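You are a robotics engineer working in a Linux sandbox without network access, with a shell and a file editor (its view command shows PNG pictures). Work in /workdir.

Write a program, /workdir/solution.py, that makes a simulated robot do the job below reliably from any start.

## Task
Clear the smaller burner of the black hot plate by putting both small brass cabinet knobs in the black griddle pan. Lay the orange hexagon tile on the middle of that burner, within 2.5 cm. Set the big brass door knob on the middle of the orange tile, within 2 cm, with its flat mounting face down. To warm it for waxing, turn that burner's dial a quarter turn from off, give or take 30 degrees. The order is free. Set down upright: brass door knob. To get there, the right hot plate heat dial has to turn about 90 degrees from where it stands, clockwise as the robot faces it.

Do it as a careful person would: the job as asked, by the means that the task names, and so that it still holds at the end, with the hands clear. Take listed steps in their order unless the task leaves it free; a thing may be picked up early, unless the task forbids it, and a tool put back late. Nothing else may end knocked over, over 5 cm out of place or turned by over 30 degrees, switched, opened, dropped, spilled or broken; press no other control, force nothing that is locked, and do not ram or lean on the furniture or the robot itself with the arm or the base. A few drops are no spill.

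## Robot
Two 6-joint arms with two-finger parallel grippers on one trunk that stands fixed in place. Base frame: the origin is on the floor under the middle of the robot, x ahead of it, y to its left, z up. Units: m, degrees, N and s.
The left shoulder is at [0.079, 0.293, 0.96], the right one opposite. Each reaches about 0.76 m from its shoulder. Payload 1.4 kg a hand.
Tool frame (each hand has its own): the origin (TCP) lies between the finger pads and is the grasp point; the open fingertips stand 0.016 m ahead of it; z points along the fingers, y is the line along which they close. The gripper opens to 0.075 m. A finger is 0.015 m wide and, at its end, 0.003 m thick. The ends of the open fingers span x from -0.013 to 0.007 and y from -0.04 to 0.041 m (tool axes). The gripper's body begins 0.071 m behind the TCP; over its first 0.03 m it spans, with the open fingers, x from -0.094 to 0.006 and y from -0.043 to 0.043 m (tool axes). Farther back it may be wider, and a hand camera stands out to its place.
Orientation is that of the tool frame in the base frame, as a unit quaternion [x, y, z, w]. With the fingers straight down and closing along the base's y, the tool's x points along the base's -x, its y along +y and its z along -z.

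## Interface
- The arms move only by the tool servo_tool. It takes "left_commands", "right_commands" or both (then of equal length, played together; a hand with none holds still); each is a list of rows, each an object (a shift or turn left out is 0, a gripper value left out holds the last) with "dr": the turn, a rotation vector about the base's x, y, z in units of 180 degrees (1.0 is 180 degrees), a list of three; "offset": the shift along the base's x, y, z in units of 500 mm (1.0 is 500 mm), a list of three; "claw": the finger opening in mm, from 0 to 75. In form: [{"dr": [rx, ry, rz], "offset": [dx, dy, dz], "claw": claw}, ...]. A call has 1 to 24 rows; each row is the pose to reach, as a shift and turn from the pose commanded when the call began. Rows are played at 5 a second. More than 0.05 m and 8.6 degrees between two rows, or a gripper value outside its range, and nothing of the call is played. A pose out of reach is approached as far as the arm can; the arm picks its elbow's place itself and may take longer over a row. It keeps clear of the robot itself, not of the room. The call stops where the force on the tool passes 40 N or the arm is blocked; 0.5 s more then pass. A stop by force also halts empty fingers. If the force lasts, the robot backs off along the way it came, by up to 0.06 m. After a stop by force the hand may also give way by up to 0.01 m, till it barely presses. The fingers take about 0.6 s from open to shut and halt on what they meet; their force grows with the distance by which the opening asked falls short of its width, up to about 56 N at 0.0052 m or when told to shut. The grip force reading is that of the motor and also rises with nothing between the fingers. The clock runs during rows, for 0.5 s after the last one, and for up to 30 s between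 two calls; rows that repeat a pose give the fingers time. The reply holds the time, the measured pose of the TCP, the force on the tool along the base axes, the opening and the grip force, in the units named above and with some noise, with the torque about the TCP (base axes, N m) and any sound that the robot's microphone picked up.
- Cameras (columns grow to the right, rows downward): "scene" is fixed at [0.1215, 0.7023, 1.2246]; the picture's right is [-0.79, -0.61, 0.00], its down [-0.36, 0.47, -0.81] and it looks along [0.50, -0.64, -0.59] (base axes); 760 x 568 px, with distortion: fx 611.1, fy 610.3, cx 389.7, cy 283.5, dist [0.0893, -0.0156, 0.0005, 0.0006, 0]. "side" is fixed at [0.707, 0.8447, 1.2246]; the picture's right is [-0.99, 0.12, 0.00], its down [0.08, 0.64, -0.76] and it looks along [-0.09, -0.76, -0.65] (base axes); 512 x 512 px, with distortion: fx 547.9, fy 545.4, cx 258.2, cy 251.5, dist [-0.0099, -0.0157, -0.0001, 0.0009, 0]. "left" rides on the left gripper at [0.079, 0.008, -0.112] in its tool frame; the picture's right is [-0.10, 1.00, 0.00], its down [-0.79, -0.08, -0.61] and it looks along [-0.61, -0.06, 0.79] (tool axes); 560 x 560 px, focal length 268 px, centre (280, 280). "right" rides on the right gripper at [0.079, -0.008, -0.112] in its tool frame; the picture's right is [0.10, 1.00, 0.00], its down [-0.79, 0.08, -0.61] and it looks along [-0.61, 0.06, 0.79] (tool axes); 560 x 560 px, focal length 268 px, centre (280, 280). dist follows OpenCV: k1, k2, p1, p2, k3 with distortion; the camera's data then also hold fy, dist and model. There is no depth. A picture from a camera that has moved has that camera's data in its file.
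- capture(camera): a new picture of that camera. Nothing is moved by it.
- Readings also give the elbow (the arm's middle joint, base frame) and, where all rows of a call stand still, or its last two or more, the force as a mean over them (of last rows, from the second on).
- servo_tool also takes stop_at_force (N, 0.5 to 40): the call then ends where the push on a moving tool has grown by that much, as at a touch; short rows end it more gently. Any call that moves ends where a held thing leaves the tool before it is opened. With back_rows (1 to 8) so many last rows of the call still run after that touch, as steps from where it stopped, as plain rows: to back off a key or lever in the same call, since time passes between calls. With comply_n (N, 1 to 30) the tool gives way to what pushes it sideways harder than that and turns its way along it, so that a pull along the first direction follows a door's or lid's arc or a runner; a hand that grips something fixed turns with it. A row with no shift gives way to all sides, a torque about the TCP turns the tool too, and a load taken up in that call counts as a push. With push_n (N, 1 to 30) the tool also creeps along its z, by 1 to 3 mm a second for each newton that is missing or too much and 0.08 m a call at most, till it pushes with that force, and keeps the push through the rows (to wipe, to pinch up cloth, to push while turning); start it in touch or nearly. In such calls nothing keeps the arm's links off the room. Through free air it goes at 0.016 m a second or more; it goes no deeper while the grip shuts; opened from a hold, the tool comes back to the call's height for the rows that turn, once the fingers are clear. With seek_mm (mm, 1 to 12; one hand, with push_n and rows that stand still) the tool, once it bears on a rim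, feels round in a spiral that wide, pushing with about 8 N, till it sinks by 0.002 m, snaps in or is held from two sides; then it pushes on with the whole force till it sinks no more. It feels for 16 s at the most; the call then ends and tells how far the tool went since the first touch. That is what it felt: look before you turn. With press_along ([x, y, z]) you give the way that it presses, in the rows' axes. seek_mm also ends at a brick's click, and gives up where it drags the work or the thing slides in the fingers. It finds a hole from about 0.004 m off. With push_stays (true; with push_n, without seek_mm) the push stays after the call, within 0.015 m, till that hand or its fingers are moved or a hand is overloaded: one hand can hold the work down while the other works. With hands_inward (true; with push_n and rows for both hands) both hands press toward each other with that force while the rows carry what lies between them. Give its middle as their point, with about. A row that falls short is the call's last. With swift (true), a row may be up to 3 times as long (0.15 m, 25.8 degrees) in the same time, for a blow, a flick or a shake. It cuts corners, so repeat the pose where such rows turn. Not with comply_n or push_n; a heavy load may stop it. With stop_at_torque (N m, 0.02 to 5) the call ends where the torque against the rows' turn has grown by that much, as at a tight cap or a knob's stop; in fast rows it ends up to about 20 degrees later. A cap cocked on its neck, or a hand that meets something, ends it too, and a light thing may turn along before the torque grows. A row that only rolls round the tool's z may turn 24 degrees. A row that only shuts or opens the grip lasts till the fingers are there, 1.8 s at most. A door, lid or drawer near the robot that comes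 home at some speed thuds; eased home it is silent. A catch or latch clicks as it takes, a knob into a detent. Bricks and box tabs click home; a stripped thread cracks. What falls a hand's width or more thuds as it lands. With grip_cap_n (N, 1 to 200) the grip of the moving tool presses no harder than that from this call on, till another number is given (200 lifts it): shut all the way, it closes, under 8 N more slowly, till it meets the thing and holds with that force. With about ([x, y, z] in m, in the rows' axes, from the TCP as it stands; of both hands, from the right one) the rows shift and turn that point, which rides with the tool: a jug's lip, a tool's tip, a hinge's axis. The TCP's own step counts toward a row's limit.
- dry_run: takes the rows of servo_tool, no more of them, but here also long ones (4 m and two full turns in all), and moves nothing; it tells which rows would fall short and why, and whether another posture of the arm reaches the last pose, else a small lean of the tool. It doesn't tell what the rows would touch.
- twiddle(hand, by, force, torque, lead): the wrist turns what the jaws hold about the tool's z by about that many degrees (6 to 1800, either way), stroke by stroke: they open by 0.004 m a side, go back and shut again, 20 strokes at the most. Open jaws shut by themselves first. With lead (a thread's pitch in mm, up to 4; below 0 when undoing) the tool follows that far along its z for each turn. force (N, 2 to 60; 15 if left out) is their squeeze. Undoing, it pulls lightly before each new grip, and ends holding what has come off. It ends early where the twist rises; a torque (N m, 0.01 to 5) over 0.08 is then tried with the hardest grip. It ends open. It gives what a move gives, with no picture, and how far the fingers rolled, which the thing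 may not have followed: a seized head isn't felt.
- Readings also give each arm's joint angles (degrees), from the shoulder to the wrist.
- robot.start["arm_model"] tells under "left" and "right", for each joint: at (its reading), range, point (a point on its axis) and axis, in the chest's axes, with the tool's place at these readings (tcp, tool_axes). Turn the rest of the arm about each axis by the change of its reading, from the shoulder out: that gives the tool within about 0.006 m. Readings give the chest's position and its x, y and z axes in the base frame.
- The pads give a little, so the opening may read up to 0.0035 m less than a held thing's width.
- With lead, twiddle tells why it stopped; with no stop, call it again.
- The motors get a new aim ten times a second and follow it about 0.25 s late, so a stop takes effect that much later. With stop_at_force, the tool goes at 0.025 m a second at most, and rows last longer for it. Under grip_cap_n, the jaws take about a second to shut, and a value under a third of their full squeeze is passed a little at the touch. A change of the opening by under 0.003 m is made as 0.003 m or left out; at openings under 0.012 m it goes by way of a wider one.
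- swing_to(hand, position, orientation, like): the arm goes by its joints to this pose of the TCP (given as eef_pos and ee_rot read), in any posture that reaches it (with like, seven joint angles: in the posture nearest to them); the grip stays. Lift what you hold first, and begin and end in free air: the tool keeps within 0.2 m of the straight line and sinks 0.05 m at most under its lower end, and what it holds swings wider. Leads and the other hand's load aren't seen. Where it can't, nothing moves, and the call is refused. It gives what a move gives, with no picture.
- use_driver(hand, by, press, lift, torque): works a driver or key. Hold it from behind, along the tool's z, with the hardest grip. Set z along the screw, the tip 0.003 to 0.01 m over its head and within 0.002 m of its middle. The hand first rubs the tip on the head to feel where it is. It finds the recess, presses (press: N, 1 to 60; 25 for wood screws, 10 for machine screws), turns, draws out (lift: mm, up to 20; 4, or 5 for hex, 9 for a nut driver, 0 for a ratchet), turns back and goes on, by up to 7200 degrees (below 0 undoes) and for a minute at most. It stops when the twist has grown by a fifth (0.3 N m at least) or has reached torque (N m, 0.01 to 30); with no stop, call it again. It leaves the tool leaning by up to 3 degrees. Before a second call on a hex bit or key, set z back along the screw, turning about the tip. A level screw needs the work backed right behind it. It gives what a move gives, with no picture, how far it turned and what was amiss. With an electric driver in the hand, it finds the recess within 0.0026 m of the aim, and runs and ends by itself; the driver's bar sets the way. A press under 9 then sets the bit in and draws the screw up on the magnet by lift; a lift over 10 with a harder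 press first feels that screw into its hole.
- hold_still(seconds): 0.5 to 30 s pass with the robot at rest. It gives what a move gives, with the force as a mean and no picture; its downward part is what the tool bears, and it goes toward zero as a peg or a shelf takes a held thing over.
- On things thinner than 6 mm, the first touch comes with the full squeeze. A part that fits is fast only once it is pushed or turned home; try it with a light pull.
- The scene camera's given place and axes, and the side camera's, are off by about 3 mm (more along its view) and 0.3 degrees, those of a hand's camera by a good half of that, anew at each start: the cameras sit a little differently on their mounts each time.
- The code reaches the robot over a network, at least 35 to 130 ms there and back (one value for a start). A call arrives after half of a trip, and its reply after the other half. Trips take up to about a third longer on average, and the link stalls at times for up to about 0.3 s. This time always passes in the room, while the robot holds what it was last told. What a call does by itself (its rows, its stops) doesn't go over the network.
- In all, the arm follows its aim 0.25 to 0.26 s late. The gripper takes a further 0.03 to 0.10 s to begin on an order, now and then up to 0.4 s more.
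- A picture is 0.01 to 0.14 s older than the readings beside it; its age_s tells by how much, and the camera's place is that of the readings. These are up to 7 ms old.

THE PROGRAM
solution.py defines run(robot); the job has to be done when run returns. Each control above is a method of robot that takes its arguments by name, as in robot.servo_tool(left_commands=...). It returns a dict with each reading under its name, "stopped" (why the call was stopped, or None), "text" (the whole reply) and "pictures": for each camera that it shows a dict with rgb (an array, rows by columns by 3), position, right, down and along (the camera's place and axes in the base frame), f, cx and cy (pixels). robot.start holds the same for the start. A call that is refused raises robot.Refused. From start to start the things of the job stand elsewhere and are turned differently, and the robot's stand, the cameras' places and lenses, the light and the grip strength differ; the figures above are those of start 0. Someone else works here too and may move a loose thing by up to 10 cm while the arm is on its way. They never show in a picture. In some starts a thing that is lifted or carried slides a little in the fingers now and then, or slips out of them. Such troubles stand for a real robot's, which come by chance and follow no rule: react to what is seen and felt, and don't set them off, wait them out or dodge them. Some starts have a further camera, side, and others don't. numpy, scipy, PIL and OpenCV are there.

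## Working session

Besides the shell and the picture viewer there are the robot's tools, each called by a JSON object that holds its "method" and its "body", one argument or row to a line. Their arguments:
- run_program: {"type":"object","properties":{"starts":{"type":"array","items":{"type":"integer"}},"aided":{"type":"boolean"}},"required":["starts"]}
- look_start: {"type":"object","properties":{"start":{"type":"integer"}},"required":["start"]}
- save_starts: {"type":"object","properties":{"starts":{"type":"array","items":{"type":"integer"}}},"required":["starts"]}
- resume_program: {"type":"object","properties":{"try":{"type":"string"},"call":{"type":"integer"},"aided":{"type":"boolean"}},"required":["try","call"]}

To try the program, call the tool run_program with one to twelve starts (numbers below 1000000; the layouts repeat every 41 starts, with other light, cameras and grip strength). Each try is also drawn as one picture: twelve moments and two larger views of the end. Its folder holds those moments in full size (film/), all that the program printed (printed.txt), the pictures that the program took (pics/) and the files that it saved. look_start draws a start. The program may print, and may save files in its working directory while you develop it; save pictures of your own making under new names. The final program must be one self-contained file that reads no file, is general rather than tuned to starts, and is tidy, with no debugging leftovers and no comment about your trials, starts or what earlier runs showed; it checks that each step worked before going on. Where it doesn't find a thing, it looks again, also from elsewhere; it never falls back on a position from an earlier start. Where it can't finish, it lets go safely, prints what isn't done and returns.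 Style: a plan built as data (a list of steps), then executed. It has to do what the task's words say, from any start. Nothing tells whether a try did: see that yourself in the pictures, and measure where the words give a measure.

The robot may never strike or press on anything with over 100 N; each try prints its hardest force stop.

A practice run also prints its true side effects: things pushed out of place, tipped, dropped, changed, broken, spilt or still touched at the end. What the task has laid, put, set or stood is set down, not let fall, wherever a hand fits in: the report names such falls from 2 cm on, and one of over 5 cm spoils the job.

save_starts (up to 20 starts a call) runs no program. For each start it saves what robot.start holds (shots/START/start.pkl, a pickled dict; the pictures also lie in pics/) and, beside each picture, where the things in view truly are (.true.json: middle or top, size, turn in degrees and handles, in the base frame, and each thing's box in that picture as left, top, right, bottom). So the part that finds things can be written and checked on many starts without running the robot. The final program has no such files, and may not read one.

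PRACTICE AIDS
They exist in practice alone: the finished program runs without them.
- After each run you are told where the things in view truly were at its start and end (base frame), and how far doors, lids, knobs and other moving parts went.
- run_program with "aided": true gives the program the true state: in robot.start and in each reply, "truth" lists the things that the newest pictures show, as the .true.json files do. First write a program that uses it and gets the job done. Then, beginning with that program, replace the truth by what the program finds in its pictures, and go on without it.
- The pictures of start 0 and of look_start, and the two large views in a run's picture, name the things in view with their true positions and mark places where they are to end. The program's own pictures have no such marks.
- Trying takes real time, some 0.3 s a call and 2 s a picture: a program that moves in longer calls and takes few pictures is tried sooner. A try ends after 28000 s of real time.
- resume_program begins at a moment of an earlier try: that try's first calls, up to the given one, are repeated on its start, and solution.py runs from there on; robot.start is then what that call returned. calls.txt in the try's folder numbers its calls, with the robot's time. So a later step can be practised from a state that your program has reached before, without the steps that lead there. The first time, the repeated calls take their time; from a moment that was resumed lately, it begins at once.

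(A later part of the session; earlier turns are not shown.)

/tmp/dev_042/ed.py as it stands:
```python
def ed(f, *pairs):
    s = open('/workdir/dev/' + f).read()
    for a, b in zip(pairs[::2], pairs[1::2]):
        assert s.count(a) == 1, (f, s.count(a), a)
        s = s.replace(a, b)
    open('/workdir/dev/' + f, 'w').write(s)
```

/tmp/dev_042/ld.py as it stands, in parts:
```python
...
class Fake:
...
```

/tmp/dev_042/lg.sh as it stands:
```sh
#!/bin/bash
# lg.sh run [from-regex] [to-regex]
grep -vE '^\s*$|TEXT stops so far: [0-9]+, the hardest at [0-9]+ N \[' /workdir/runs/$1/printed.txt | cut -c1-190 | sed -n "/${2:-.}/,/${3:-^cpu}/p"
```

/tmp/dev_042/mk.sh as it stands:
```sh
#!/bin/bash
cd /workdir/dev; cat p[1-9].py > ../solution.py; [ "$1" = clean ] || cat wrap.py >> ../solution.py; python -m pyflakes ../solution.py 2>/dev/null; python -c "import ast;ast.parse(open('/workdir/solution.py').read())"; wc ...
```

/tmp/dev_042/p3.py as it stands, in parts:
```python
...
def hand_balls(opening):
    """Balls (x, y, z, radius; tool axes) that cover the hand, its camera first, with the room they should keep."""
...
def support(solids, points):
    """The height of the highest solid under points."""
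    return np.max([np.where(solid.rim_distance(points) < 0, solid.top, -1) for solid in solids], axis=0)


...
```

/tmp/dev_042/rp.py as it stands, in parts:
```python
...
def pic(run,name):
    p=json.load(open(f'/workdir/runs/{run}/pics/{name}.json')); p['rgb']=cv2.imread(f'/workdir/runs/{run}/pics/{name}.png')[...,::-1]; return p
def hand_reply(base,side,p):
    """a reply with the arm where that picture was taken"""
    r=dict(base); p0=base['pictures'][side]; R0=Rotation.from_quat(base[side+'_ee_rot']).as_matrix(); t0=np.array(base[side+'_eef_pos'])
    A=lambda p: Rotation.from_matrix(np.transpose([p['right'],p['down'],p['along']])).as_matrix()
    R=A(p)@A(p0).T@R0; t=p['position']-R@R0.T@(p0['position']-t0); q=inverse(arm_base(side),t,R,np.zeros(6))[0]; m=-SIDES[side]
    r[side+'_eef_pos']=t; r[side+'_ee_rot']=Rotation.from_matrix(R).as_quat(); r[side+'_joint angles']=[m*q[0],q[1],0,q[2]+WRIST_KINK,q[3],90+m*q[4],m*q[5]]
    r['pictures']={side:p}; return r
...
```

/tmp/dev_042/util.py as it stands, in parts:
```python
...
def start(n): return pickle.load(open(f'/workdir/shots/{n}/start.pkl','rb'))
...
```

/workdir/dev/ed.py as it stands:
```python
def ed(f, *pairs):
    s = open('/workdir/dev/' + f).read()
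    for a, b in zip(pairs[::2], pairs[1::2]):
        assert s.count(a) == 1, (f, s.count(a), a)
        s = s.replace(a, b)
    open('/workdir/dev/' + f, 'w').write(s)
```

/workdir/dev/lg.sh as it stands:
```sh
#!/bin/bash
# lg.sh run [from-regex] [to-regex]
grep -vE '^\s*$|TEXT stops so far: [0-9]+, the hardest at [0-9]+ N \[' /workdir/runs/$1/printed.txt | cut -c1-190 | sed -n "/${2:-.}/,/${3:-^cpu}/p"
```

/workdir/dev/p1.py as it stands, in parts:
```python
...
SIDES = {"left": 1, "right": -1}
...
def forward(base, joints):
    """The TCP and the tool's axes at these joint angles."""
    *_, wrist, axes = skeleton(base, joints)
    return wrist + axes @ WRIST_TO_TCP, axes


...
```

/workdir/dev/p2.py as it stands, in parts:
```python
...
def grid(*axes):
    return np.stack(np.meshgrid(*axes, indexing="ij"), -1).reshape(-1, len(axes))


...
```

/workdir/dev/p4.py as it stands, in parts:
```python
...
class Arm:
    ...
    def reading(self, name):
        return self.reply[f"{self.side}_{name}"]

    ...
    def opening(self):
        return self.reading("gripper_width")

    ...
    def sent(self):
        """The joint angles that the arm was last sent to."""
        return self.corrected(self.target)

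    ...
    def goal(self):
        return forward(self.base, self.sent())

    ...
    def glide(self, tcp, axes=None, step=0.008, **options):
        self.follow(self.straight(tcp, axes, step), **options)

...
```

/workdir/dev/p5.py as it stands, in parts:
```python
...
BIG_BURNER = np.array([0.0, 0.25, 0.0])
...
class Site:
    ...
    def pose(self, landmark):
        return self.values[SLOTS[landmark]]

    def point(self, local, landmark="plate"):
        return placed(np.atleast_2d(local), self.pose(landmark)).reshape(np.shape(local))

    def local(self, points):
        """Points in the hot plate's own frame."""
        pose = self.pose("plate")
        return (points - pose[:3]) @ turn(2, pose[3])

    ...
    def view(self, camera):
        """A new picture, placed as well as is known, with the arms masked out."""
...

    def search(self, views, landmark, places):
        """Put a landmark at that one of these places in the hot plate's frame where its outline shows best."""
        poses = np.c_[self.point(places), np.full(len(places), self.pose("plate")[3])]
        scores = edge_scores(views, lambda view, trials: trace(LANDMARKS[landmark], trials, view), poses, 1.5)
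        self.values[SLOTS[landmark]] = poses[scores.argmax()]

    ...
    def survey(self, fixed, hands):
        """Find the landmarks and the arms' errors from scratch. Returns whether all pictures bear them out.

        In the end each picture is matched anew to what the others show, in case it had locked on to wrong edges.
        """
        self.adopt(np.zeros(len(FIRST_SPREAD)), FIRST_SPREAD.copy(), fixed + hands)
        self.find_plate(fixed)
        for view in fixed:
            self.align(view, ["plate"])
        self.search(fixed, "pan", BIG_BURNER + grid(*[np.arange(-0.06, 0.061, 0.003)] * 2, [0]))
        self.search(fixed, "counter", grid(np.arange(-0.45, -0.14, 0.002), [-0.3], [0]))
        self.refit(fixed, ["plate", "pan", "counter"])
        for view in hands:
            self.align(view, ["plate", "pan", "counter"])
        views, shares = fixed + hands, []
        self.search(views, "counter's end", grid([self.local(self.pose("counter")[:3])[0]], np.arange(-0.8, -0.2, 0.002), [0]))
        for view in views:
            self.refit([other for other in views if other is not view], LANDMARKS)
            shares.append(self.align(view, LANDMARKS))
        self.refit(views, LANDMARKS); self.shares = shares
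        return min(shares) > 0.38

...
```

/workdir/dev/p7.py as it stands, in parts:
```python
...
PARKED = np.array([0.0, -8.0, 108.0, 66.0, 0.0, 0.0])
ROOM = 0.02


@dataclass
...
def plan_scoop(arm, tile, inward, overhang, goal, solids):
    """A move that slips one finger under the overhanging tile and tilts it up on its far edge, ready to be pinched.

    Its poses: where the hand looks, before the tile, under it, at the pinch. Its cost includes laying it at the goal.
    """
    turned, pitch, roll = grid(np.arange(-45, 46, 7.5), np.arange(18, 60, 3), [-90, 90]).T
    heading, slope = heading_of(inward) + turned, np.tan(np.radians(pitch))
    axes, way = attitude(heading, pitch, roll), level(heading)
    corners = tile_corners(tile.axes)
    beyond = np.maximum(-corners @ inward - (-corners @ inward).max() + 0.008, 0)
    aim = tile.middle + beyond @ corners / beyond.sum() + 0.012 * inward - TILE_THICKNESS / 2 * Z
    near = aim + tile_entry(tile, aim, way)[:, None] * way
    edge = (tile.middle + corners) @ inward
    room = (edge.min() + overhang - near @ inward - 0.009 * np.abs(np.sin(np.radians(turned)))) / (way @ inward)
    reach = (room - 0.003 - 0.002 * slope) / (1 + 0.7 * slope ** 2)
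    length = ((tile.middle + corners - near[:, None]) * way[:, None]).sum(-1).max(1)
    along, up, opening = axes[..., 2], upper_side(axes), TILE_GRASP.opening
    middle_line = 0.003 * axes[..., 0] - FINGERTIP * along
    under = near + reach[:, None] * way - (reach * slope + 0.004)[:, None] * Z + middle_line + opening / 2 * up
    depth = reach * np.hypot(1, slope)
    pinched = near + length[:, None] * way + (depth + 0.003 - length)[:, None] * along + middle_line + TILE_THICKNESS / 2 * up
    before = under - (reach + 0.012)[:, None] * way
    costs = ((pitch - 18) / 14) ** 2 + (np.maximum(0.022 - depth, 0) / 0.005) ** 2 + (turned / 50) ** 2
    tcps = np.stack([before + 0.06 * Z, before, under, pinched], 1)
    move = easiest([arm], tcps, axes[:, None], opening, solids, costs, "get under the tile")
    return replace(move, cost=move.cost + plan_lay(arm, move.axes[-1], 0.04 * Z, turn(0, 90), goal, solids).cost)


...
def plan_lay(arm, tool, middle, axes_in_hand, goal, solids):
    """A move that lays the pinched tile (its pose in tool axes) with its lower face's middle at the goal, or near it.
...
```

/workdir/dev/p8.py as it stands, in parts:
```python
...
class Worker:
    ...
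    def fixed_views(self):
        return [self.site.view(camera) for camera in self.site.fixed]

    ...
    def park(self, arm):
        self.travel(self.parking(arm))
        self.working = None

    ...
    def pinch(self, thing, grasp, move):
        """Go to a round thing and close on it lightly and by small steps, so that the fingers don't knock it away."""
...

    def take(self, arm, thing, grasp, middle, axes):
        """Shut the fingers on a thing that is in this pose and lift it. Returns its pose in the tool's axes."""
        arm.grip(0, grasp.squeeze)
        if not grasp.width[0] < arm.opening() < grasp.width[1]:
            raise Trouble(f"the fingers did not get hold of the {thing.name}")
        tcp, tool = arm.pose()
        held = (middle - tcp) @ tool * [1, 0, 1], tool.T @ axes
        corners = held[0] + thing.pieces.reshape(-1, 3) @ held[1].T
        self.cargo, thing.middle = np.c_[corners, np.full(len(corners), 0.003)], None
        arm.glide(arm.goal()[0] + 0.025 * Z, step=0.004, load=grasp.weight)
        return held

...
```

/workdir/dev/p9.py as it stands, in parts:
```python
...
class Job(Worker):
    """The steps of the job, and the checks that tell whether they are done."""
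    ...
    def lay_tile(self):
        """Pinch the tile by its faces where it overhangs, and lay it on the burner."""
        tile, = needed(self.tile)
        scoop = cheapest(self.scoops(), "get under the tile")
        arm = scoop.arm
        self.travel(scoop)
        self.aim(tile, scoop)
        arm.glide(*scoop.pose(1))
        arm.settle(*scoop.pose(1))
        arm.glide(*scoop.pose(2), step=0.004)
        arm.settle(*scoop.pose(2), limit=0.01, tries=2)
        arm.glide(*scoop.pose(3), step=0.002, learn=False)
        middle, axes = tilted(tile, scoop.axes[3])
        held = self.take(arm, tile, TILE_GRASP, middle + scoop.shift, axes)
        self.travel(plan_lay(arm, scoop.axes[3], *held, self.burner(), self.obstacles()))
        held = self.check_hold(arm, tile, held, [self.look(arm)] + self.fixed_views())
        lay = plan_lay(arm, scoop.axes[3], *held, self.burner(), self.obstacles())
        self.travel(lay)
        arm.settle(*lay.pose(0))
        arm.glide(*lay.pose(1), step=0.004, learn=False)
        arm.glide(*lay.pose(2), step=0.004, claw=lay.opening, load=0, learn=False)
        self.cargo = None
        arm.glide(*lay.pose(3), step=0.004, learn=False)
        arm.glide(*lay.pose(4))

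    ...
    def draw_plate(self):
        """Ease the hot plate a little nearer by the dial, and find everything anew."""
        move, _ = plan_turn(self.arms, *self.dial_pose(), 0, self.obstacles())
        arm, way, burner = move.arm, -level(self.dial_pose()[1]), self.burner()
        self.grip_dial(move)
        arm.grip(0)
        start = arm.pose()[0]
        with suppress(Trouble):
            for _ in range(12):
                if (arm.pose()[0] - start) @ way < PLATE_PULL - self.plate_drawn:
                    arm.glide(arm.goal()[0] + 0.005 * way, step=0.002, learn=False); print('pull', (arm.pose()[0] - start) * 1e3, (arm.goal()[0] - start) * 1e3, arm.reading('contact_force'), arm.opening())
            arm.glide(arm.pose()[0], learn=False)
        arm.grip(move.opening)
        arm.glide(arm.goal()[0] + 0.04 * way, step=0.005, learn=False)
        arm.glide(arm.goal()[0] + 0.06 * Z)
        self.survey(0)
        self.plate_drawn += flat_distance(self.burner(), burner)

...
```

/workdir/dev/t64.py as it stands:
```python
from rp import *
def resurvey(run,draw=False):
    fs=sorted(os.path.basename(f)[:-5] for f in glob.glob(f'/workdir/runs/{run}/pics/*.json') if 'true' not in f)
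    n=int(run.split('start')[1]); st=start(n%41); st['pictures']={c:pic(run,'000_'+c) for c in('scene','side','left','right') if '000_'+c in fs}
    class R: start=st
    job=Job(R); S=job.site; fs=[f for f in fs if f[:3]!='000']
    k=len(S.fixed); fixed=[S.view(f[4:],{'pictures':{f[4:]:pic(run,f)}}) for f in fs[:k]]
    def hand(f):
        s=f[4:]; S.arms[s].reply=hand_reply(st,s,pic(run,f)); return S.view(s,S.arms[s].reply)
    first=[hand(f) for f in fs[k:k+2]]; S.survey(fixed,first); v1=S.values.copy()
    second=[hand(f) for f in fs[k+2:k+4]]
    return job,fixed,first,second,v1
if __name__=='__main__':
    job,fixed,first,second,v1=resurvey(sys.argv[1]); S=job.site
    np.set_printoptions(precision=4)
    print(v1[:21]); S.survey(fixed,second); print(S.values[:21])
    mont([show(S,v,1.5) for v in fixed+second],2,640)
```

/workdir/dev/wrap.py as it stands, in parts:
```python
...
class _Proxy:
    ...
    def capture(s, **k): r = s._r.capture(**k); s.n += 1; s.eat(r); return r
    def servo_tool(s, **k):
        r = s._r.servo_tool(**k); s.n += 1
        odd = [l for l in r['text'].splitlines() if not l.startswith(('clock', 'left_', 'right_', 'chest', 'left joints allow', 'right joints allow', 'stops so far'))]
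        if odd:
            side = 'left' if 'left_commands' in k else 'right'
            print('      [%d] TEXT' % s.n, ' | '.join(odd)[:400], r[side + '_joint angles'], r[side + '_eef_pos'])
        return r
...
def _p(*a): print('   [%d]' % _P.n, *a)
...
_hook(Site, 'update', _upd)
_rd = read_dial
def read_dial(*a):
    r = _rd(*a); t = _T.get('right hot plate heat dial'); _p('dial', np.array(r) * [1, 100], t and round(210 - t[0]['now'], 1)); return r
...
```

View /workdir/runs/052_start17/film.png

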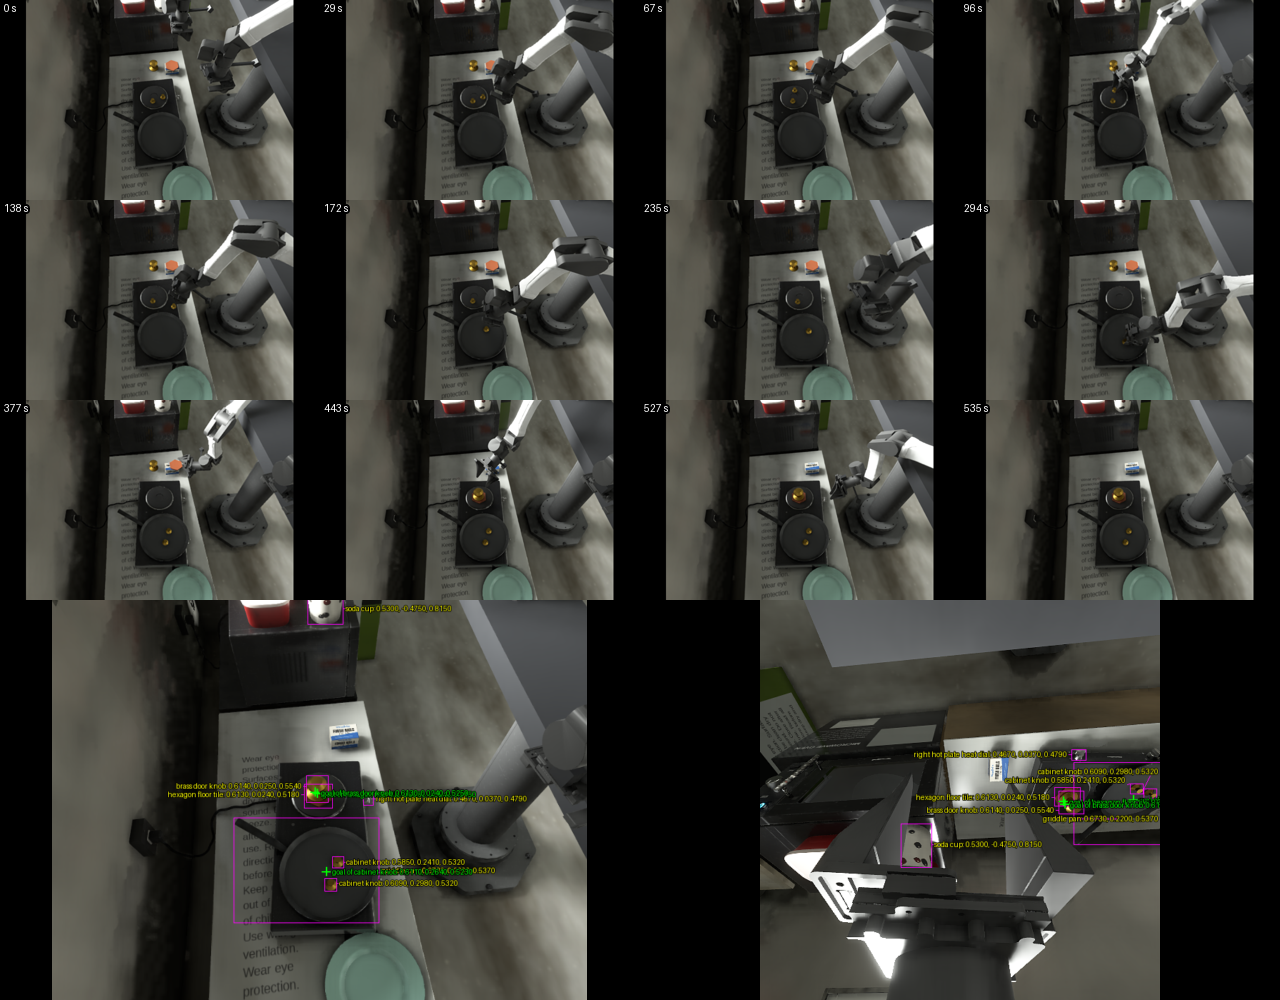

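```bash
cd /workdir/dev; ./lg.sh 052_start17 'Next: the dial' | grep -vE "settle" | head -50 | cut -c1-170; ./lg.sh 052_start58 'Next: the dial' | grep -vE "settle" | head -50 | cut -c1-170; grep -h "\] dial" ../runs/04[67]*/printed.txt | sed 's/.*dial//' | tr '\n' ';'
```

```text
Next: the dial a quarter turn from off
   [209] travel right c0.1 h-10 p90 i12 err [ 1.6 -0.3  2. ]
   [211] travel left c4.5 h1 p25 i117 err [ 0.9  2.2 -1.2]
   [212] update 0.28 False [-0.1  0.  -0.  -3.4  0.6 -5. ]
   [214] dial [-6.4 52.2] 0.0
   [217] grip [0.] 0.0319 err [-1.8 -0.4 -0.2] F [0.2, 0.0, 0.8]
   [219] grip [50.] 0.0498 err [-2.2  1.5 -0.9] F [0.3, -0.5, -1.8]
   [221] dial [40.3 35.6] 47.0
   [225] observe le sc si tile e[-1.   0.5  0.5] door e[-0.   0.6 -0. ] firs e[-3.6  1.3 -0. ] seco e[-2.2  0.7 -0. ] box [ 2.5 -0.9] 1
Next: the dial a quarter turn from off
   [226] travel left c0.4 h2 p24 i116 err [-0.4  0.9 -0.1]
   [229] dial [53.9 56.9] 47.0
Trouble: the dial does not stand as reckoned
   [230] grip [69.8] 0.0697 err [ 1.6 -0.7 -0.6] F [-0.2, -0.9, 0.9]
   [233] travel left c0.0 h-21 p70 i312 err [ 3.  -2.2  0. ]
   [234] update 0.54 True [-0.4  0.   0.4 -4.1  0.2 -4.6]
   [236] observe le sc si tile e[-1.1  0.9  0.5] door e[ 0.4  0.5 -0. ] firs e[-1.5  1.4 -0. ] seco e[-1.7  0.6 -0. ] box [ 2.5 -1. ] 1
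Next: the dial a quarter turn from off
   [237] travel left c0.3 h1 p25 i130 err [-1.   3.4 -1.6]
   [238] update 0.30 False [-0.4  0.  -0.  -3.1  0.4 -5.4]
   [240] dial [54.3 40.9] 47.0
   [246] grip [0.] 0.0321 err [ 0.7 -0.2  0.6] F [-1.3, 1.0, 1.3]
      [247] TEXT heard: click [46.7, 111.8, 0.0, 64.8, -49.2, 133.1, -8.4] [0.4647, 0.0428, 0.4701]
   [248] grip [50.] 0.0502 err [ 1.3 -0.9  2.2] F [0.0, -0.1, -0.3]
   [250] dial [92.4 56.7] 83.4
   [254] observe le sc si tile e[-1.   0.4  0.5] door e[-0.1  1.  -0. ] firs e[-2.4  0.8 -0. ] seco e[-2.6  0.6 -0. ] box [ 2.5 -1. ] 1
   [256] travel left c0.1 h10 p90 i12 err [-0.2 -1.   1.3]
   [258] observe sc si tile e[-1.   0.4  0.5] door e[-0.   0.5 -0. ] firs e[-2.4  0.8 -0. ] seco e[-2.6  0.6 -0. ] box [ 2.5 -1. ] 1
The job is done.
cpu 127
Next: the dial a quarter turn from off
   [187] travel right c0.1 h-10 p90 i12 err [ 0.1  0.8 -0.3]
   [189] travel left c4.4 h1 p25 i117 err [-1.3  2.7 -3.1]
   [192] dial [-1.9 72.8] 0.0
   [195] grip [0.] 0.0316 err [-0.9 -1.7  0.3] F [1.5, -2.0, -0.8]
   [197] grip [50.] 0.0496 err [-1.5  0.6  0.1] F [-0.7, -1.1, 0.3]
   [199] dial [44.7 78.6] 46.3
   [203] observe le sc si tile e[-0.2  0.2  0.5] door e[-0.3  1.7 -0. ] firs e[-1.1 -0.6 -0. ] seco e[-1. -0. -0.] box [-0.1 -1.2] 0
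Next: the dial a quarter turn from off
   [204] travel left c0.4 h1 p25 i116 err [-1.2  3.  -0.8]
   [207] dial [47.9 89.4] 46.3
   [211] grip [0.] 0.0327 err [-1.5 -2.7 -0.4] F [0.4, -0.1, -1.0]
      [212] TEXT heard: click [46.7, 111.1, 0.0, 66.2, -49.4, 132.3, -6.4] [0.4616, 0.0426, 0.4691]
   [213] grip [50.] 0.0496 err [-0.4 -1.4  1.6] F [1.0, -0.2, 0.2]
   [215] dial [89.7 83.5] 87.9
   [219] observe le sc si tile e[-0.1  0.2  0.5] door e[-0.3  1.7 -0. ] firs e[-1.1 -0.6 -0. ] seco e[-0.9 -0.  -0. ] box [-0.1 -1.2] 0
   [221] travel left c0.1 h10 p90 i12 err [0.7 2.1 1.5]
   [223] observe sc si tile e[-0.1  0.2  0.5] door e[-0.2  0.7 -0. ] firs e[-1.1 -0.6 -0. ] seco e[-0.9 -0.  -0. ] box [-0.1 -1.2] 0
The job is done.
cpu 123
 [-1.4 52. ] 0.0; [47.7 88.7] 46.7; [46.7 92.9] 46.7; [89.8 80. ] 88.9; [-1.6 71. ] 0.0; [86.4 83. ] 87.1; [-0.9 87.9] 0.0; [91.3 82.1] 91.3; [ 1.1 77.4] 0.0; [94.8 57.6] 93.3; [-0.3 70.7] 0.0; [94.6 73.7] 94.0; [ 1.7 55.9] 0.0; [46.7 81.8] 45.5; [45.  91.6] 45.5; [86.6 82.4] 89.4; [-1.4 64.5] 0.0; [45.2 75.1] 46.0; [47.6 87.9] 46.0; [93.8 84.6] 91.2; [ 2.3 79.6] 0.0; [52.6 71.9] 46.4; [46.1 80.3] 46.4; [83.7 76.3] 85.0; [ 1.5 85. ] 0.0; [92.8 64.2] 91.6; [ 0.1 70.9] 0.0; [88.3 77.3] 89.1; [ 0.  79.3] 0.0; [85.3 82.9] 88.8; [ 1.5 67.2] 0.0; [87.1 72.7] 88.9; [-3.8 77.4] 0.0; [89.5 88.2] 88.8; [-0.5 70.7] 0.0; [89.4 81.8] 90.2; [ 1.4 68.3] 0.0; [38.3 81.4] 41.1; [42.2 88.1] 41.1; [93.2 73.4] 91.5; [-1.3 77.7] 0.0; [87.8 82.7] 88.5; [ 2.1 81. ] 0.0; [89.9 82.5] 89.9; [-1.4 77.9] 0.0; [89.9 83.9] 92.3; [-0.2 75.8] 0.0; [84.7 76.2] 88.6; [-0.2 71.7] 0.0; [87.  74.8] 89.1; [ 0.4 81.7] 0.0; [88.6 78.8] 90.1; [ 0.5 71.4] 0.0; [83.7 73.9] 89.4;
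```

```bash
cd /workdir/dev; cat rp.py t65.py; ls ../runs/052_start17/pics | sed -n '1,200p' | tr '\n' ' ' | cut -c1-1500
```

```text
from ld import *
import json
def pic(run,name):
    p=json.load(open(f'/workdir/runs/{run}/pics/{name}.json')); p['rgb']=cv2.imread(f'/workdir/runs/{run}/pics/{name}.png')[...,::-1]; return p
def hand_reply(base,side,p):
    """a reply with the arm where that picture was taken"""
    r=dict(base); p0=base['pictures'][side]; R0=Rotation.from_quat(base[side+'_ee_rot']).as_matrix(); t0=np.array(base[side+'_eef_pos'])
    A=lambda p: Rotation.from_matrix(np.transpose([p['right'],p['down'],p['along']])).as_matrix()
    R=A(p)@A(p0).T@R0; t=p['position']-R@R0.T@(p0['position']-t0); q=inverse(arm_base(side),t,R,np.zeros(6))[0]; m=-SIDES[side]
    r[side+'_eef_pos']=t; r[side+'_ee_rot']=Rotation.from_matrix(R).as_quat(); r[side+'_joint angles']=[m*q[0],q[1],0,q[2]+WRIST_KINK,q[3],90+m*q[4],m*q[5]]
    r['pictures']={side:p}; return r
import pickle,re
def replay(run,want=None):
    """yields (record, job, view) for each hand update of a run"""
    run=os.path.basename(glob.glob('/workdir/runs/'+run+'*')[0]); U=pickle.load(open(f'/workdir/runs/{run}/upd.pkl','rb'))
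    P={s:[(os.path.basename(f)[:-5],json.load(open(f))) for f in sorted(glob.glob(f'/workdir/runs/{run}/pics/*_{s}.json')) if 'true' not in f] for s in SIDES}
    class R: start=dict(U[0]['replies']['left'],pictures={c:pic(run,'000_'+c) for c in('scene','side','left','right') if os.path.exists(f'/workdir/runs/{run}/pics/000_{c}.png')})
    job=Job(R); at={s:0 for s in SIDES}
    for u in U:
        s=u['side']; rep=u['replies'][s]; cam=np.array(rep[s+'_eef_pos'])+Rotation.from_quat(rep[s+'_ee_rot']).apply([.079,.008*SIDES[s],-.112])
        k=next((i for i in range(at[s]+1,len(P[s])) if np.linalg.norm(P[s][i][1]['position']-cam)<.004),None)
        if k is None: continue
        at[s]=k
        if want and not want(u): continue
        for a in job.arms: a.reply=u['replies'][a.side]
        job.site.adopt(np.r_[u['values'],np.zeros(51)][:51],FIRST_SPREAD.copy(),[]); p=pic(run,P[s][k][0]); v=job.site.view(s,{'pictures':{s:p}}); v.picture=p; yield u,job,v
def logged(run,word):
    return {int(m[1]):m[2] for m in re.finditer(r'\[(\d+)\] '+word+' (.*)',open(glob.glob('/workdir/runs/'+run+'*')[0]+'/printed.txt').read())}
from t64 import *
def quality(S,v):
    _,_,f,n=fit_edges([v],S.tracer([v]),S.values,FIRST_SPREAD*1e-6,S.values,(2,)); return f/(n+10)
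def relerr(S,v,n):
    """where the view puts true points, against where the site has them"""
    c,R=frame(n%41); out=[]
    job=S.job; t=job.tile; t.axes=turn(2,heading_of(R[:,0])+30); t.middle=S.point([-.14,-.235,.0535])
    if t.overlap(v,t.middle,t.axes)[2]<.6*t.area(v,t.middle): return '      -'
    (m,a),_=t.fit_resting([v],t.middle,t.axes); return '%3d %3d'%tuple(np.round((m-t.middle)@R*1e3)[:2])
for d in sorted(sum((glob.glob(f'/workdir/runs/{r}*') for r in sys.argv[1:]),[])):
    run=os.path.basename(d); n=int(run.split('start')[1]); t0=time.time()
    job,fixed,first,second,v1=resurvey(run); S=job.site; S.job=job; t0=time.time(); ok=S.survey(fixed,second); c,R=frame(n%41)
    print('%-13s'%run,ok,(S.values[:3]-c-.44*Z)*1e3,' | '.join('%s %.2f %s'%(v.camera[:2],quality(S,v),relerr(S,v,n)) for v in fixed+second),np.round(np.array(S.shares)*100),'%.0fs'%(time.time()-t0),flush=True)
000_left.json 000_left.png 000_right.json 000_right.png 000_scene.json 000_scene.png 000_side.json 000_side.png 001_scene.json 001_scene.png 002_side.json 002_side.png 003_left.json 003_left.png 004_right.json 004_right.png 008_right.json 008_right.png 012_left.json 012_left.png 014_left.json 014_left.png 016_scene.json 016_scene.png 017_side.json 017_side.png 020_left.json 020_left.png 022_left.json 022_left.png 029_left.json 029_left.png 030_scene.json 030_scene.png 031_side.json 031_side.png 037_right.json 037_right.png 040_right.json 040_right.png 053_right.json 053_right.png 061_right.json 061_right.png 062_scene.json 062_scene.png 063_side.json 063_side.png 069_left.json 069_left.png 071_left.json 071_left.png 083_left.json 083_left.png 090_left.json 090_left.png 091_scene.json 091_scene.png 092_side.json 092_side.png 094_left.json 094_left.png 096_left.json 096_left.png 123_scene.json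 123_scene.png 124_side.json 124_side.png 125_left.json 125_left.png 126_right.json 126_right.png 131_right.json 131_right.png 135_left.json 135_left.png 136_left.json 136_left.png 137_scene.json 137_scene.png 138_side.json 138_side.png 140_left.json 140_left.png 142_left.json 142_left.png 152_left.json 152_left.png 161_left.json 161_left.png 162_scene.json 162_scene.png 163_side.json 163_side.png 167_right.json 167_right.png 174_right.json 174_right.png 175_scene.json 175_scene.png 176_side.json 176_side.png 178_right.json 178_right.png 189_right.json 189_right.png 190_scene.json 190_scen
```

```bash
cd /workdir/dev; cat > e.py <<'EOF'
from ed import ed
ed('p5.py', '''    def search(self, views, landmark, places):
        """Put a landmark at that one of these places in the hot plate's frame where its outline shows best."""
        poses = np.c_[self.point(places), np.full(len(places), self.pose("plate")[3])]
''', '''    def search(self, views, landmark, beside, xs, ys, turns=(0,)):
        """Put a landmark in that one of these poses, given in another one's frame, in which its outline shows best."""
        poses = grid(xs, ys, [0], turns)
        poses = np.c_[self.point(poses[:, :3], beside), self.pose(beside)[3] + poses[:, 3]]
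''',
'''"pan", BIG_BURNER + grid(*[np.arange(-0.06, 0.061, 0.003)] * 2, [0]))''', '''"pan", "plate", *(BIG_BURNER[:2, None] + np.arange(-0.06, 0.061, 0.003)))''',
'''"counter", grid(np.arange(-0.45, -0.14, 0.002), [-0.3], [0]))''', '''"counter", "plate", np.arange(-0.45, -0.14, 0.002), [-0.3], np.arange(-1, 8.1, 0.5))''',
'''"counter's end", grid([self.local(self.pose("counter")[:3])[0]], np.arange(-0.8, -0.2, 0.002), [0]))''', '''"counter's end", "counter", [0], np.arange(-0.5, 0.1, 0.002))''')
EOF
python e.py; cat > t67.py <<'EOF'
from rp import *
def rep(tag,S,ok): print(tag,ok,S.local(S.pose('counter')[:3])[:2]*1e3,round(S.values[8]-S.values[3],1),np.round(np.array(S.shares)*100),flush=True)
if sys.argv[1]=='turned':
  for run in sorted(os.listdir('../runs')):
    if not run.startswith('052'): continue
    names=sorted(os.path.basename(f)[:-4] for f in glob.glob(f'../runs/{run}/pics/*.png')); n=int(run.split('start')[1])
    k=[i for i in range(5,len(names)-3) if [x[4:] for x in names[i:i+4]]==['scene','side','left','right'] and int(names[i+3][:3])-int(names[i][:3])==3][0]
    for side in (1,0):
        r=Fake(n%41); j=Job(r); S=j.site; base=pickle.load(open(f'../shots/{n%41}/start.pkl','rb'))
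        for a,nm in zip(j.arms,names[k+2:k+4]): a.reply=hand_reply(base,a.side,pic(run,nm))
        V=[S.view(nm[4:],{'pictures':{nm[4:]:pic(run,nm)}}) for nm in names[k:k+4]]
        ok=S.survey(V[:1+side],V[2:]); rep((run,side),S,ok)
else:
  for n in eval(sys.argv[1]):
    r=Fake(n,side=n%2==1); j=Job(r); S=j.site; fixed=j.fixed_views(); hands=[S.view(s) for s in SIDES]
    rep((n,len(fixed)),S,S.survey(fixed,hands))
EOF
export OMP_NUM_THREADS=1; (python t67.py turned > /tmp/c.txt 2>&1; python t67.py "range(0,24)" > /tmp/a.txt 2>&1) & timeout 560 python t67.py "range(24,60)" > /tmp/b.txt 2>&1; wait; cat /tmp/c.txt; paste <(cat /tmp/a.txt /tmp/b.txt | head -30) <(cat /tmp/a.txt /tmp/b.txt | tail -n +31)
```

```text
('052_start17', 1) True [-167.6 -441.9] 5.4 [69. 65. 45. 74.]
('052_start17', 0) True [-166.2 -442.1] 5.5 [70. 45. 74.]
('052_start20', 1) False [-175.2 -438.8] 4.7 [66. 69. 29. 61.]
('052_start20', 0) False [-174.4 -438.6] 4.8 [60. 30. 61.]
('052_start58', 1) True [-169.3 -438.4] 5.1 [76. 69. 42. 71.]
('052_start58', 0) True [-168.7 -438.3] 5.2 [73. 42. 70.]
('052_start61', 1) False [-173.5 -438.6] 4.9 [68. 62. 20. 67.]
('052_start61', 0) True [-173.5 -438.4] 4.9 [67. 46. 68.]
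(0, 1) True [-238.9 -414.9] 0.0 [70. 71. 63.]	(30, 1) True [-239.3 -414.5] -0.0 [75. 70. 70.]
(1, 2) True [-240.  -414.6] -0.0 [63. 71. 57. 67.]	(31, 2) True [-238.9 -414.2] 0.0 [79. 70. 64. 73.]
(2, 1) True [-238.6 -413.9] 0.0 [73. 71. 70.]	(32, 1) True [-238.1 -411.5] 0.1 [66. 69. 59.]
(3, 2) True [-239.7 -413.8] -0.1 [78. 78. 69. 64.]	(33, 2) True [-238.3 -415.9] 0.1 [69. 78. 66. 59.]
(4, 1) True [-239.  -415.3] -0.0 [63. 61. 73.]	(34, 1) True [-238.5 -413.8] 0.1 [70. 71. 65.]
(5, 2) True [-238.9 -415.7] 0.1 [73. 66. 69. 67.]	(35, 2) True [-239.2 -414.1] 0.0 [72. 70. 72. 66.]
(6, 1) True [-240.1 -416.2] -0.1 [71. 69. 67.]	(36, 1) True [-238.9 -413.6] 0.1 [68. 62. 67.]
(7, 2) True [-238.9 -414.9] 0.0 [58. 79. 64. 62.]	(37, 2) True [-239.4 -414.7] -0.1 [65. 78. 64. 63.]
(8, 1) True [-239.5 -415.2] -0.1 [67. 73. 66.]	(38, 1) True [-239.4 -415.5] -0.0 [69. 64. 68.]
(9, 2) True [-239.5 -414.7] -0.0 [71. 60. 69. 67.]	(39, 2) True [-239.1 -415.3] -0.0 [72. 73. 62. 65.]
(10, 1) True [-239.9 -416.6] -0.1 [73. 73. 67.]	(40, 1) True [-239.4 -415. ] -0.0 [69. 71. 66.]
(11, 2) True [-239.4 -415.3] -0.0 [80. 69. 64. 66.]	(41, 2) True [-239.1 -413.2] -0.0 [65. 81. 68. 68.]
(12, 1) True [-240.  -417.1] -0.1 [73. 67. 70.]	(42, 1) True [-238.9 -413.9] 0.1 [50. 77. 68.]
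(13, 2) True [-239.8 -415.7] -0.1 [70. 75. 72. 65.]	(43, 2) True [-239.1 -414.9] 0.0 [79. 66. 69. 68.]
(14, 1) True [-239.2 -414.2] -0.0 [77. 71. 64.]	(44, 1) True [-239.4 -414.6] -0.0 [72. 65. 69.]
(15, 2) True [-240.  -416.7] -0.0 [72. 65. 68. 57.]	(45, 2) True [-238.7 -413.6] 0.0 [74. 73. 73. 73.]
(16, 1) True [-238.6 -414.3] 0.1 [71. 64. 72.]	(46, 1) True [-239.  -414.4] -0.0 [75. 69. 73.]
(17, 2) True [-239.2 -416. ] 0.1 [73. 59. 67. 64.]	(47, 2) True [-239.6 -415.5] -0.1 [63. 74. 69. 69.]
(18, 1) True [-238.4 -416.8] 0.1 [69. 67. 70.]	(48, 1) True [-238.2 -415.3] 0.1 [72. 66. 61.]
(19, 2) True [-239.9 -416.4] -0.0 [72. 61. 67. 68.]	(49, 2) True [-239.3 -416.8] 0.0 [68. 55. 66. 71.]
(20, 1) True [-238.9 -414.2] 0.0 [74. 72. 68.]	(50, 1) True [-239.3 -414.7] -0.0 [75. 74. 67.]
(21, 2) True [-239.1 -414.8] 0.0 [69. 78. 68. 65.]	(51, 2) True [-239.1 -414.7] -0.0 [76. 48. 71. 69.]
(22, 1) True [-238.8 -415.9] 0.1 [57. 65. 71.]	(52, 1) True [-238.8 -414.9] 0.1 [73. 70. 65.]
(23, 2) True [-238.9 -415. ] 0.0 [66. 73. 69. 67.]	(53, 2) True [-239.1 -415.3] 0.0 [69. 68. 72. 71.]
(24, 1) True [-237.9 -415.1] 0.2 [58. 68. 69.]	(54, 1) True [-239.1 -414.8] -0.0 [75. 66. 68.]
(25, 2) True [-239.2 -414.3] -0.0 [79. 72. 73. 66.]	(55, 2) True [-240.  -415.7] 0.0 [59. 71. 70. 65.]
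(26, 1) True [-238.8 -414.1] 0.0 [67. 65. 65.]	(56, 1) True [-239.4 -414.6] -0.0 [75. 69. 68.]
(27, 2) True [-239.  -414.8] -0.0 [74. 70. 62. 67.]	(57, 2) True [-240. -415.] -0.0 [73. 64. 64. 70.]
(28, 1) True [-239.6 -416.4] 0.0 [76. 62. 67.]	(58, 1) True [-238.9 -413.4] -0.0 [77. 63. 71.]
(29, 2) True [-238.4 -415.4] 0.1 [76. 61. 63. 60.]	(59, 2) True [-238.1 -414.4] 0.1 [55. 71. 69. 72.]
```

```bash
cd /workdir/dev; grep -n -B12 -A14 "held thing left" ../runs/020_start12/printed.txt | cut -c1-200 | head -50; grep -A4 "held thing left" ../runs/042_start11/printed.txt | cut -c1-220;  grep -B14 "held thing left" ../runs/042_start11/printed.txt | grep -E "TRUE|travel" | cut -c1-200; grep -E "TRUE brass" ../runs/042_start11/printed.txt
```

```text
80-Trouble: the tile is no longer where it was
81-   [103] grip (0.075,) 0.0747 err [-1.3 -0.8 -0. ] F [1.0, -0.2, 0.4]
82-   [104] travel left c0.0 h-7 p70 i312 err [-1.9  0.8  1.1]
83-   [105] update 0.64 True [ 0.2  1.2 -2.1  1.7  1.  -0.5]
84-   [107] observe ['left', 'scene', 'side'] tile e[-1.   0.2  1.4] door e[-0.5 -0.4  0. ] firs e[ 0.6 -0.4 -0. ] seco e[ 0.3  0.2 -0. ]
85-Next: the tile on the burner
86-   [108] travel left c2.1 h-30 p27 i62 err [-0.1  1.  -0.3]
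87-   [109] aim tile e[-0.3 -0.8  1.3] shift [-0.2 -3.5 -0.4] off [ 1.5  0.7 -2.5  2.9  0.6  1.3]
88-   [111] settle [ 0.4  0.7 -0.6] sag [ 0.  -0.3  0.2  0.3  0.  -0.1]
89-   [112] settle [ 0.3 -1.3  0.7] sag [-0.  -0.5  0.3  0.6  0.1 -0.1]
90-   [114] grip (0,) 0.0063 err [0.3 0.4 3.8] F [-0.9, 1.1, -2.8]
91-   [115] took tile [-21.2   0.   36.4] w 0.0059 err [-0.2  1.7 -0.6]
92:      [116] TEXT stopped in row 5 (left hand): the held thing left the tool; the commanded pose is now the measured one [48.3, 90.5, 0.0, 103.1, -77.2, 106.2, 99.8] [0.4018, -0.0758, 0.6025]
93:Trouble: the left arm was stopped: stopped in row 5 (left hand): the held thing left the tool; the commanded pose is now the measured one
94-   [119] travel left c0.0 h-7 p70 i312 err [2.9 1.9 2.6]
95-      [120] TRUE hexagon floor tile [0.361, -0.096, 0.443] 159.0 0
96-   [120] update 0.66 True [ 0.5  0.9 -2.1  2.   1.1 -0.3]
97-   [122] observe ['left', 'scene', 'side'] tile e[-2.6 -0.9  0.5] door e[-0.3 -0.4  0. ] firs e[ 0.3 -0.4 -0. ] seco e[ 0.6  0.1 -0. ]
98-Next: the tile on the burner
99-   [123] travel left c0.1 h10 p90 i12 err [ 0.4 -0.1 -0.2]
100-   [125] travel right c4.0 h15 p45 i243 err [0.7 0.2 4. ]
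101-   [126] aim tile e[-2.6 -1.   0.3] shift [2.5 3.  0.9] off [-1.1  0.4 -0.5 -1.2 -2.6 -3.9]
102-   [131] settle [0.8 0.7 0.9] sag [ 0.1  0.6 -0.8 -0.3  0.6  0.1]
103-   [134] settle [-1.1 -0.4 -0.6] sag [-0.1  1.  -0.7 -0.7  0.3  0. ]
104-   [137] grip (0,) 0.0063 err [0.8 0.9 1.6] F [-0.9, 0.0, 0.2]
105-   [138] took tile [-19.9  -0.   28.7] w 0.0063 err [0.8 0.7 1.1]
106-   [141] travel right c9.2 h34 p34 i1354 err [-3.6  3.8 -1.9]
107-      [142] TRUE hexagon floor tile [0.559, 0.144, 0.547] 179.0 36
      [112] TEXT heard: thud | stopped in row 7 (right hand): the held thing left the tool; the commanded pose is now the measured one [0.1, 80.1, 0.0, 95.0, -60.5, 72.3, -9.1] [0.6162, -0.2556, 0.6295]
Trouble: the right arm was stopped: stopped in row 7 (right hand): the held thing left the tool; the commanded pose is now the measured one
   [115] travel right c0.0 h21 p70 i312 err [0.2 1.1 0.2]
      [116] TRUE brass door knob [0.613, -0.286, 0.472] -25.0 0
   [116] update 0.63 True [ 0.2  0.   0.3  0.5  1.  -0.4]
   [118] observe ['right', 'scene', 'side'] tile e[0.5 0.2 0.5] door e[1.7 0.2 0. ] firs e[ 0.7  2.1 -0. ] seco e[ 1.4  0.7 -0. ]
--
      [223] TEXT stopped in row 5 (right hand): the held thing left the tool; the commanded pose is now the measured one [-6.9, 77.4, 0.0, 115.7, -71.9, 71.7, -11.1] [0.5211, -0.3115, 0.607]
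Trouble: the right arm was stopped: stopped in row 5 (right hand): the held thing left the tool; the commanded pose is now the measured one
   [226] travel right c0.0 h21 p70 i312 err [-0.9  2.3 -4.1]
      [227] TRUE brass door knob [0.521, -0.301, 0.472] -7.0 0
   [227] update 0.62 True [ 0.5 -0.1  0.1  0.7  1.1 -0.1]
   [229] observe ['right', 'scene', 'side'] tile e[1.  0.4 0.5] door e[0.7 0.3 0. ] firs e[ 0.6  1.8 -0. ] seco e[ 1.4  0.9 -0. ]
      [97] TRUE hexagon floor tile [0.645, 0.015, 0.518] -124.0 0
   [100] travel right c0.8 h19 p28 i0 err [ 2.  -1.1  2.3]
      [209] TRUE brass door knob [0.514, -0.307, 0.472] -23.0 0
   [212] travel right c0.6 h14 p32 i0 err [ 0.2 -1.5  1. ]
      [0] TRUE brass door knob [0.601, -0.26, 0.472] -21.0 0
      [116] TRUE brass door knob [0.613, -0.286, 0.472] -25.0 0
      [134] TRUE brass door knob [0.593, -0.287, 0.472] -21.0 0
      [153] TRUE brass door knob [0.578, -0.303, 0.472] -21.0 0
      [172] TRUE brass door knob [0.558, -0.307, 0.472] -22.0 0
      [190] TRUE brass door knob [0.537, -0.307, 0.472] -23.0 0
      [209] TRUE brass door knob [0.514, -0.307, 0.472] -23.0 0
      [227] TRUE brass door knob [0.521, -0.301, 0.472] -7.0 0
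```

```bash
cd /workdir/dev; cat > e.py <<'EOF'
from ed import ed
ed('p9.py', '''        arm.glide(arm.goal()[0] + 0.06 * Z)
        self.survey(0)
''', '''        arm.glide(arm.goal()[0] + 0.09 * Z)
        self.park(arm)
        self.survey(0)
''', '''; print('pull', (arm.pose()[0] - start) * 1e3, (arm.goal()[0] - start) * 1e3, arm.reading('contact_force'), arm.opening())''', '',
'''middle + scoop.shift, axes)''', '''middle + scoop.shift, axes, scoop.slide)''')
ed('p8.py', '''    def take(self, arm, thing, grasp, middle, axes):''', '''    def take(self, arm, thing, grasp, middle, axes, slide=0.0):''',
'''arm.glide(arm.goal()[0] + 0.025 * Z, step=0.004, load=grasp.weight)''', '''arm.glide(arm.goal()[0] + LIFT * Z + slide, step=0.004, load=grasp.weight)''')
ed('p7.py', '''ROOM = 0.02
''', '''ROOM = 0.02
LIFT = 0.025
''', '''    Its poses: where the hand looks, before the tile, under it, at the pinch. Its cost includes laying it at the goal.
''', '''    Its poses: where the hand looks, before the tile, under it, at the pinch, lifted in from the edge.
    Its cost includes laying the tile at the goal.
''', '''    tcps = np.stack([before + 0.06 * Z, before, under, pinched], 1)
''', '''    slide = 0.025 * inward
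    tcps = np.stack([before + 0.06 * Z, before, under, pinched, pinched + LIFT * Z + slide], 1)
''', '''    return replace(move, cost=move.cost + plan_lay(''', '''    return replace(move, slide=slide, cost=move.cost + plan_lay(''')
ed('wrap.py', '''_rd = read_dial
''', '''_pr = plan_route
def plan_route(arm, goal, balls, solids):
    r = _pr(arm, goal, balls, solids); c = balls[len(hand_balls(0)):]
    if (c[:, 3] == .003).all():
        R = np.r_[[arm.sent()], r]; t, a = forward(arm.base, np.concatenate([np.linspace(x, y, 6)[:-1] for x, y in zip(R, R[1:])] + [R[-1:]]))
        P = t[:, None] + c[:, :3] @ np.swapaxes(a, 1, 2); _p('route', len(r), 'over', np.round((P[..., 2].min(1) - support(solids, P.mean(1))) * 1e3).astype(int), 'z', np.round((P[..., 2].min(1) - .44) * 1e3).astype(int))
    return r
_rd = read_dial
''')
EOF
python e.py; ./mk.sh; cat t11.py; grep -h -A6 "Next: the tile on the burner$" ../runs/0[34]*/printed.txt | grep -E "travel (left|right) c[0-9.]+ h-?[0-9]+ p[1-5]" | awk '{print $3}' | sort | uniq -c
```

```text
1956 ../solution.py
from ld import *
np.set_printoptions(precision=3,suppress=True,linewidth=220)
def desc(m,k=-1):
    R=m.axes[k]; return '%s c%.1f h%d p%d'%(m.arm.side[0].upper(),m.cost,round(heading_of(R[:,2])),round(-np.degrees(np.arcsin(R[2,2]))))
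def tr(f):
    try: return f()
    except Trouble as e: return 'XXXX'
rng=np.random.default_rng(int(sys.argv[2]) if len(sys.argv)>2 else 0)
for n in eval(sys.argv[1]):
    r=Fake(n); j=Job(r); A=j.arms; S=j.site; c,R=frame(n); h=heading_of(R[:,0]); t0=time.time()
    if len(sys.argv)>2:
        c=c+rng.normal(size=3)*.002
        for a in A: a.offset=rng.normal(size=6)*[1,.9,.9,1.8,1.8,2.5]
    S.values[:9]=[*c[:2],.44+c[2],h,*(c+R@[-.02,.24,0])[:2],*(c+R@[-.2396,-.415,0])[:2],h]
    j.box=Solid(S.point([-.14,-.235,0]),BOX_HALF,.49+c[2],h); tile,door,k1,k2=j.things; T=truth(n)
    for t in (tile,door,k1,k2): t.axes=np.eye(3)
    tile.middle=S.point([-.14,-.235,.0535]); tile.axes=turn(2,h+30); door.middle=np.array([t['centre'] for t in T if 'door' in t['name']][0])
    k1.middle=S.point([-.05,.015,.0875]); k2.middle=S.point([.01,.035,.0875]); out=[]
    def carry(th,g,goals):
        a,b,p=plan_carry(A,g,th.middle,goals,j.free_spots(th),j.obstacles(th)); th.middle=p; out.append(desc(a)+'>c%.1f'%b.cost)
    def push(m): tile.middle=tile.middle+m.slide; out.append('push %d w%d '%(m.opening*1e3,heading_of(m.slide)-h)+desc(m))
    def lay():
        m=cheapest(j.scoops(),''); a=m.arm; a.pose=lambda:m.pose(-1)
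        l=plan_lay(a,m.axes[-1],np.array([0,0,.04]),turn(0,90),j.burner(),j.obstacles(tile)); s=l.index//130*5; out.append('scoop '+desc(m)+' lay '+desc(l)+' s%d'%s)
        tile.middle=j.burner()+.0035*Z-s/1e3*level(bearing(a,j.burner()))
    def dl(_):
        m,s=plan_turn(A,S.point(DIAL_FOOT),h,90-j.dial,j.obstacles()); j.dial+=s; out.append('dial '+desc(m,2)+' %d'%s)
    j.carry,j.push=carry,push
    for _ in range(14):
        st=next((s for s in PLAN if not s.done(j)),None)
        if st is None: break
        try: {Job.lay_tile:lambda _:lay(),Job.turn_dial:dl}.get(st.action,st.action)(j)
        except Trouble as e: out.append('XXXX '+str(e)); break
    print(n,c[:2],'|'.join(out),'%.0fs'%(time.time()-t0),flush=True)
     13 left
     55 right
```

```bash
cd /workdir; cat > solution.py <<'EOF'
import numpy as np
def run(robot):
    def show(r):
        c = robot.capture(camera='side')
        t = [t for t in c['truth'] if 'tile' in t['name']]
        print(r.get('clock'), r['left_eef_pos'], r['left_gripper_width'], r['left_grip_force'], r['stopped'], [(x['centre'], x.get('yaw'), x.get('tilt')) for x in t])
    show(robot.start)
    robot.capture(camera='left')
    for i in range(8):
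        r = robot.servo_tool(left_commands=[{'offset': [0, 0, 0.01]}, {'offset': [0, 0, 0.02]}])
        show(r)
        if r['stopped']: break
EOF
```

```text
(no output)
```

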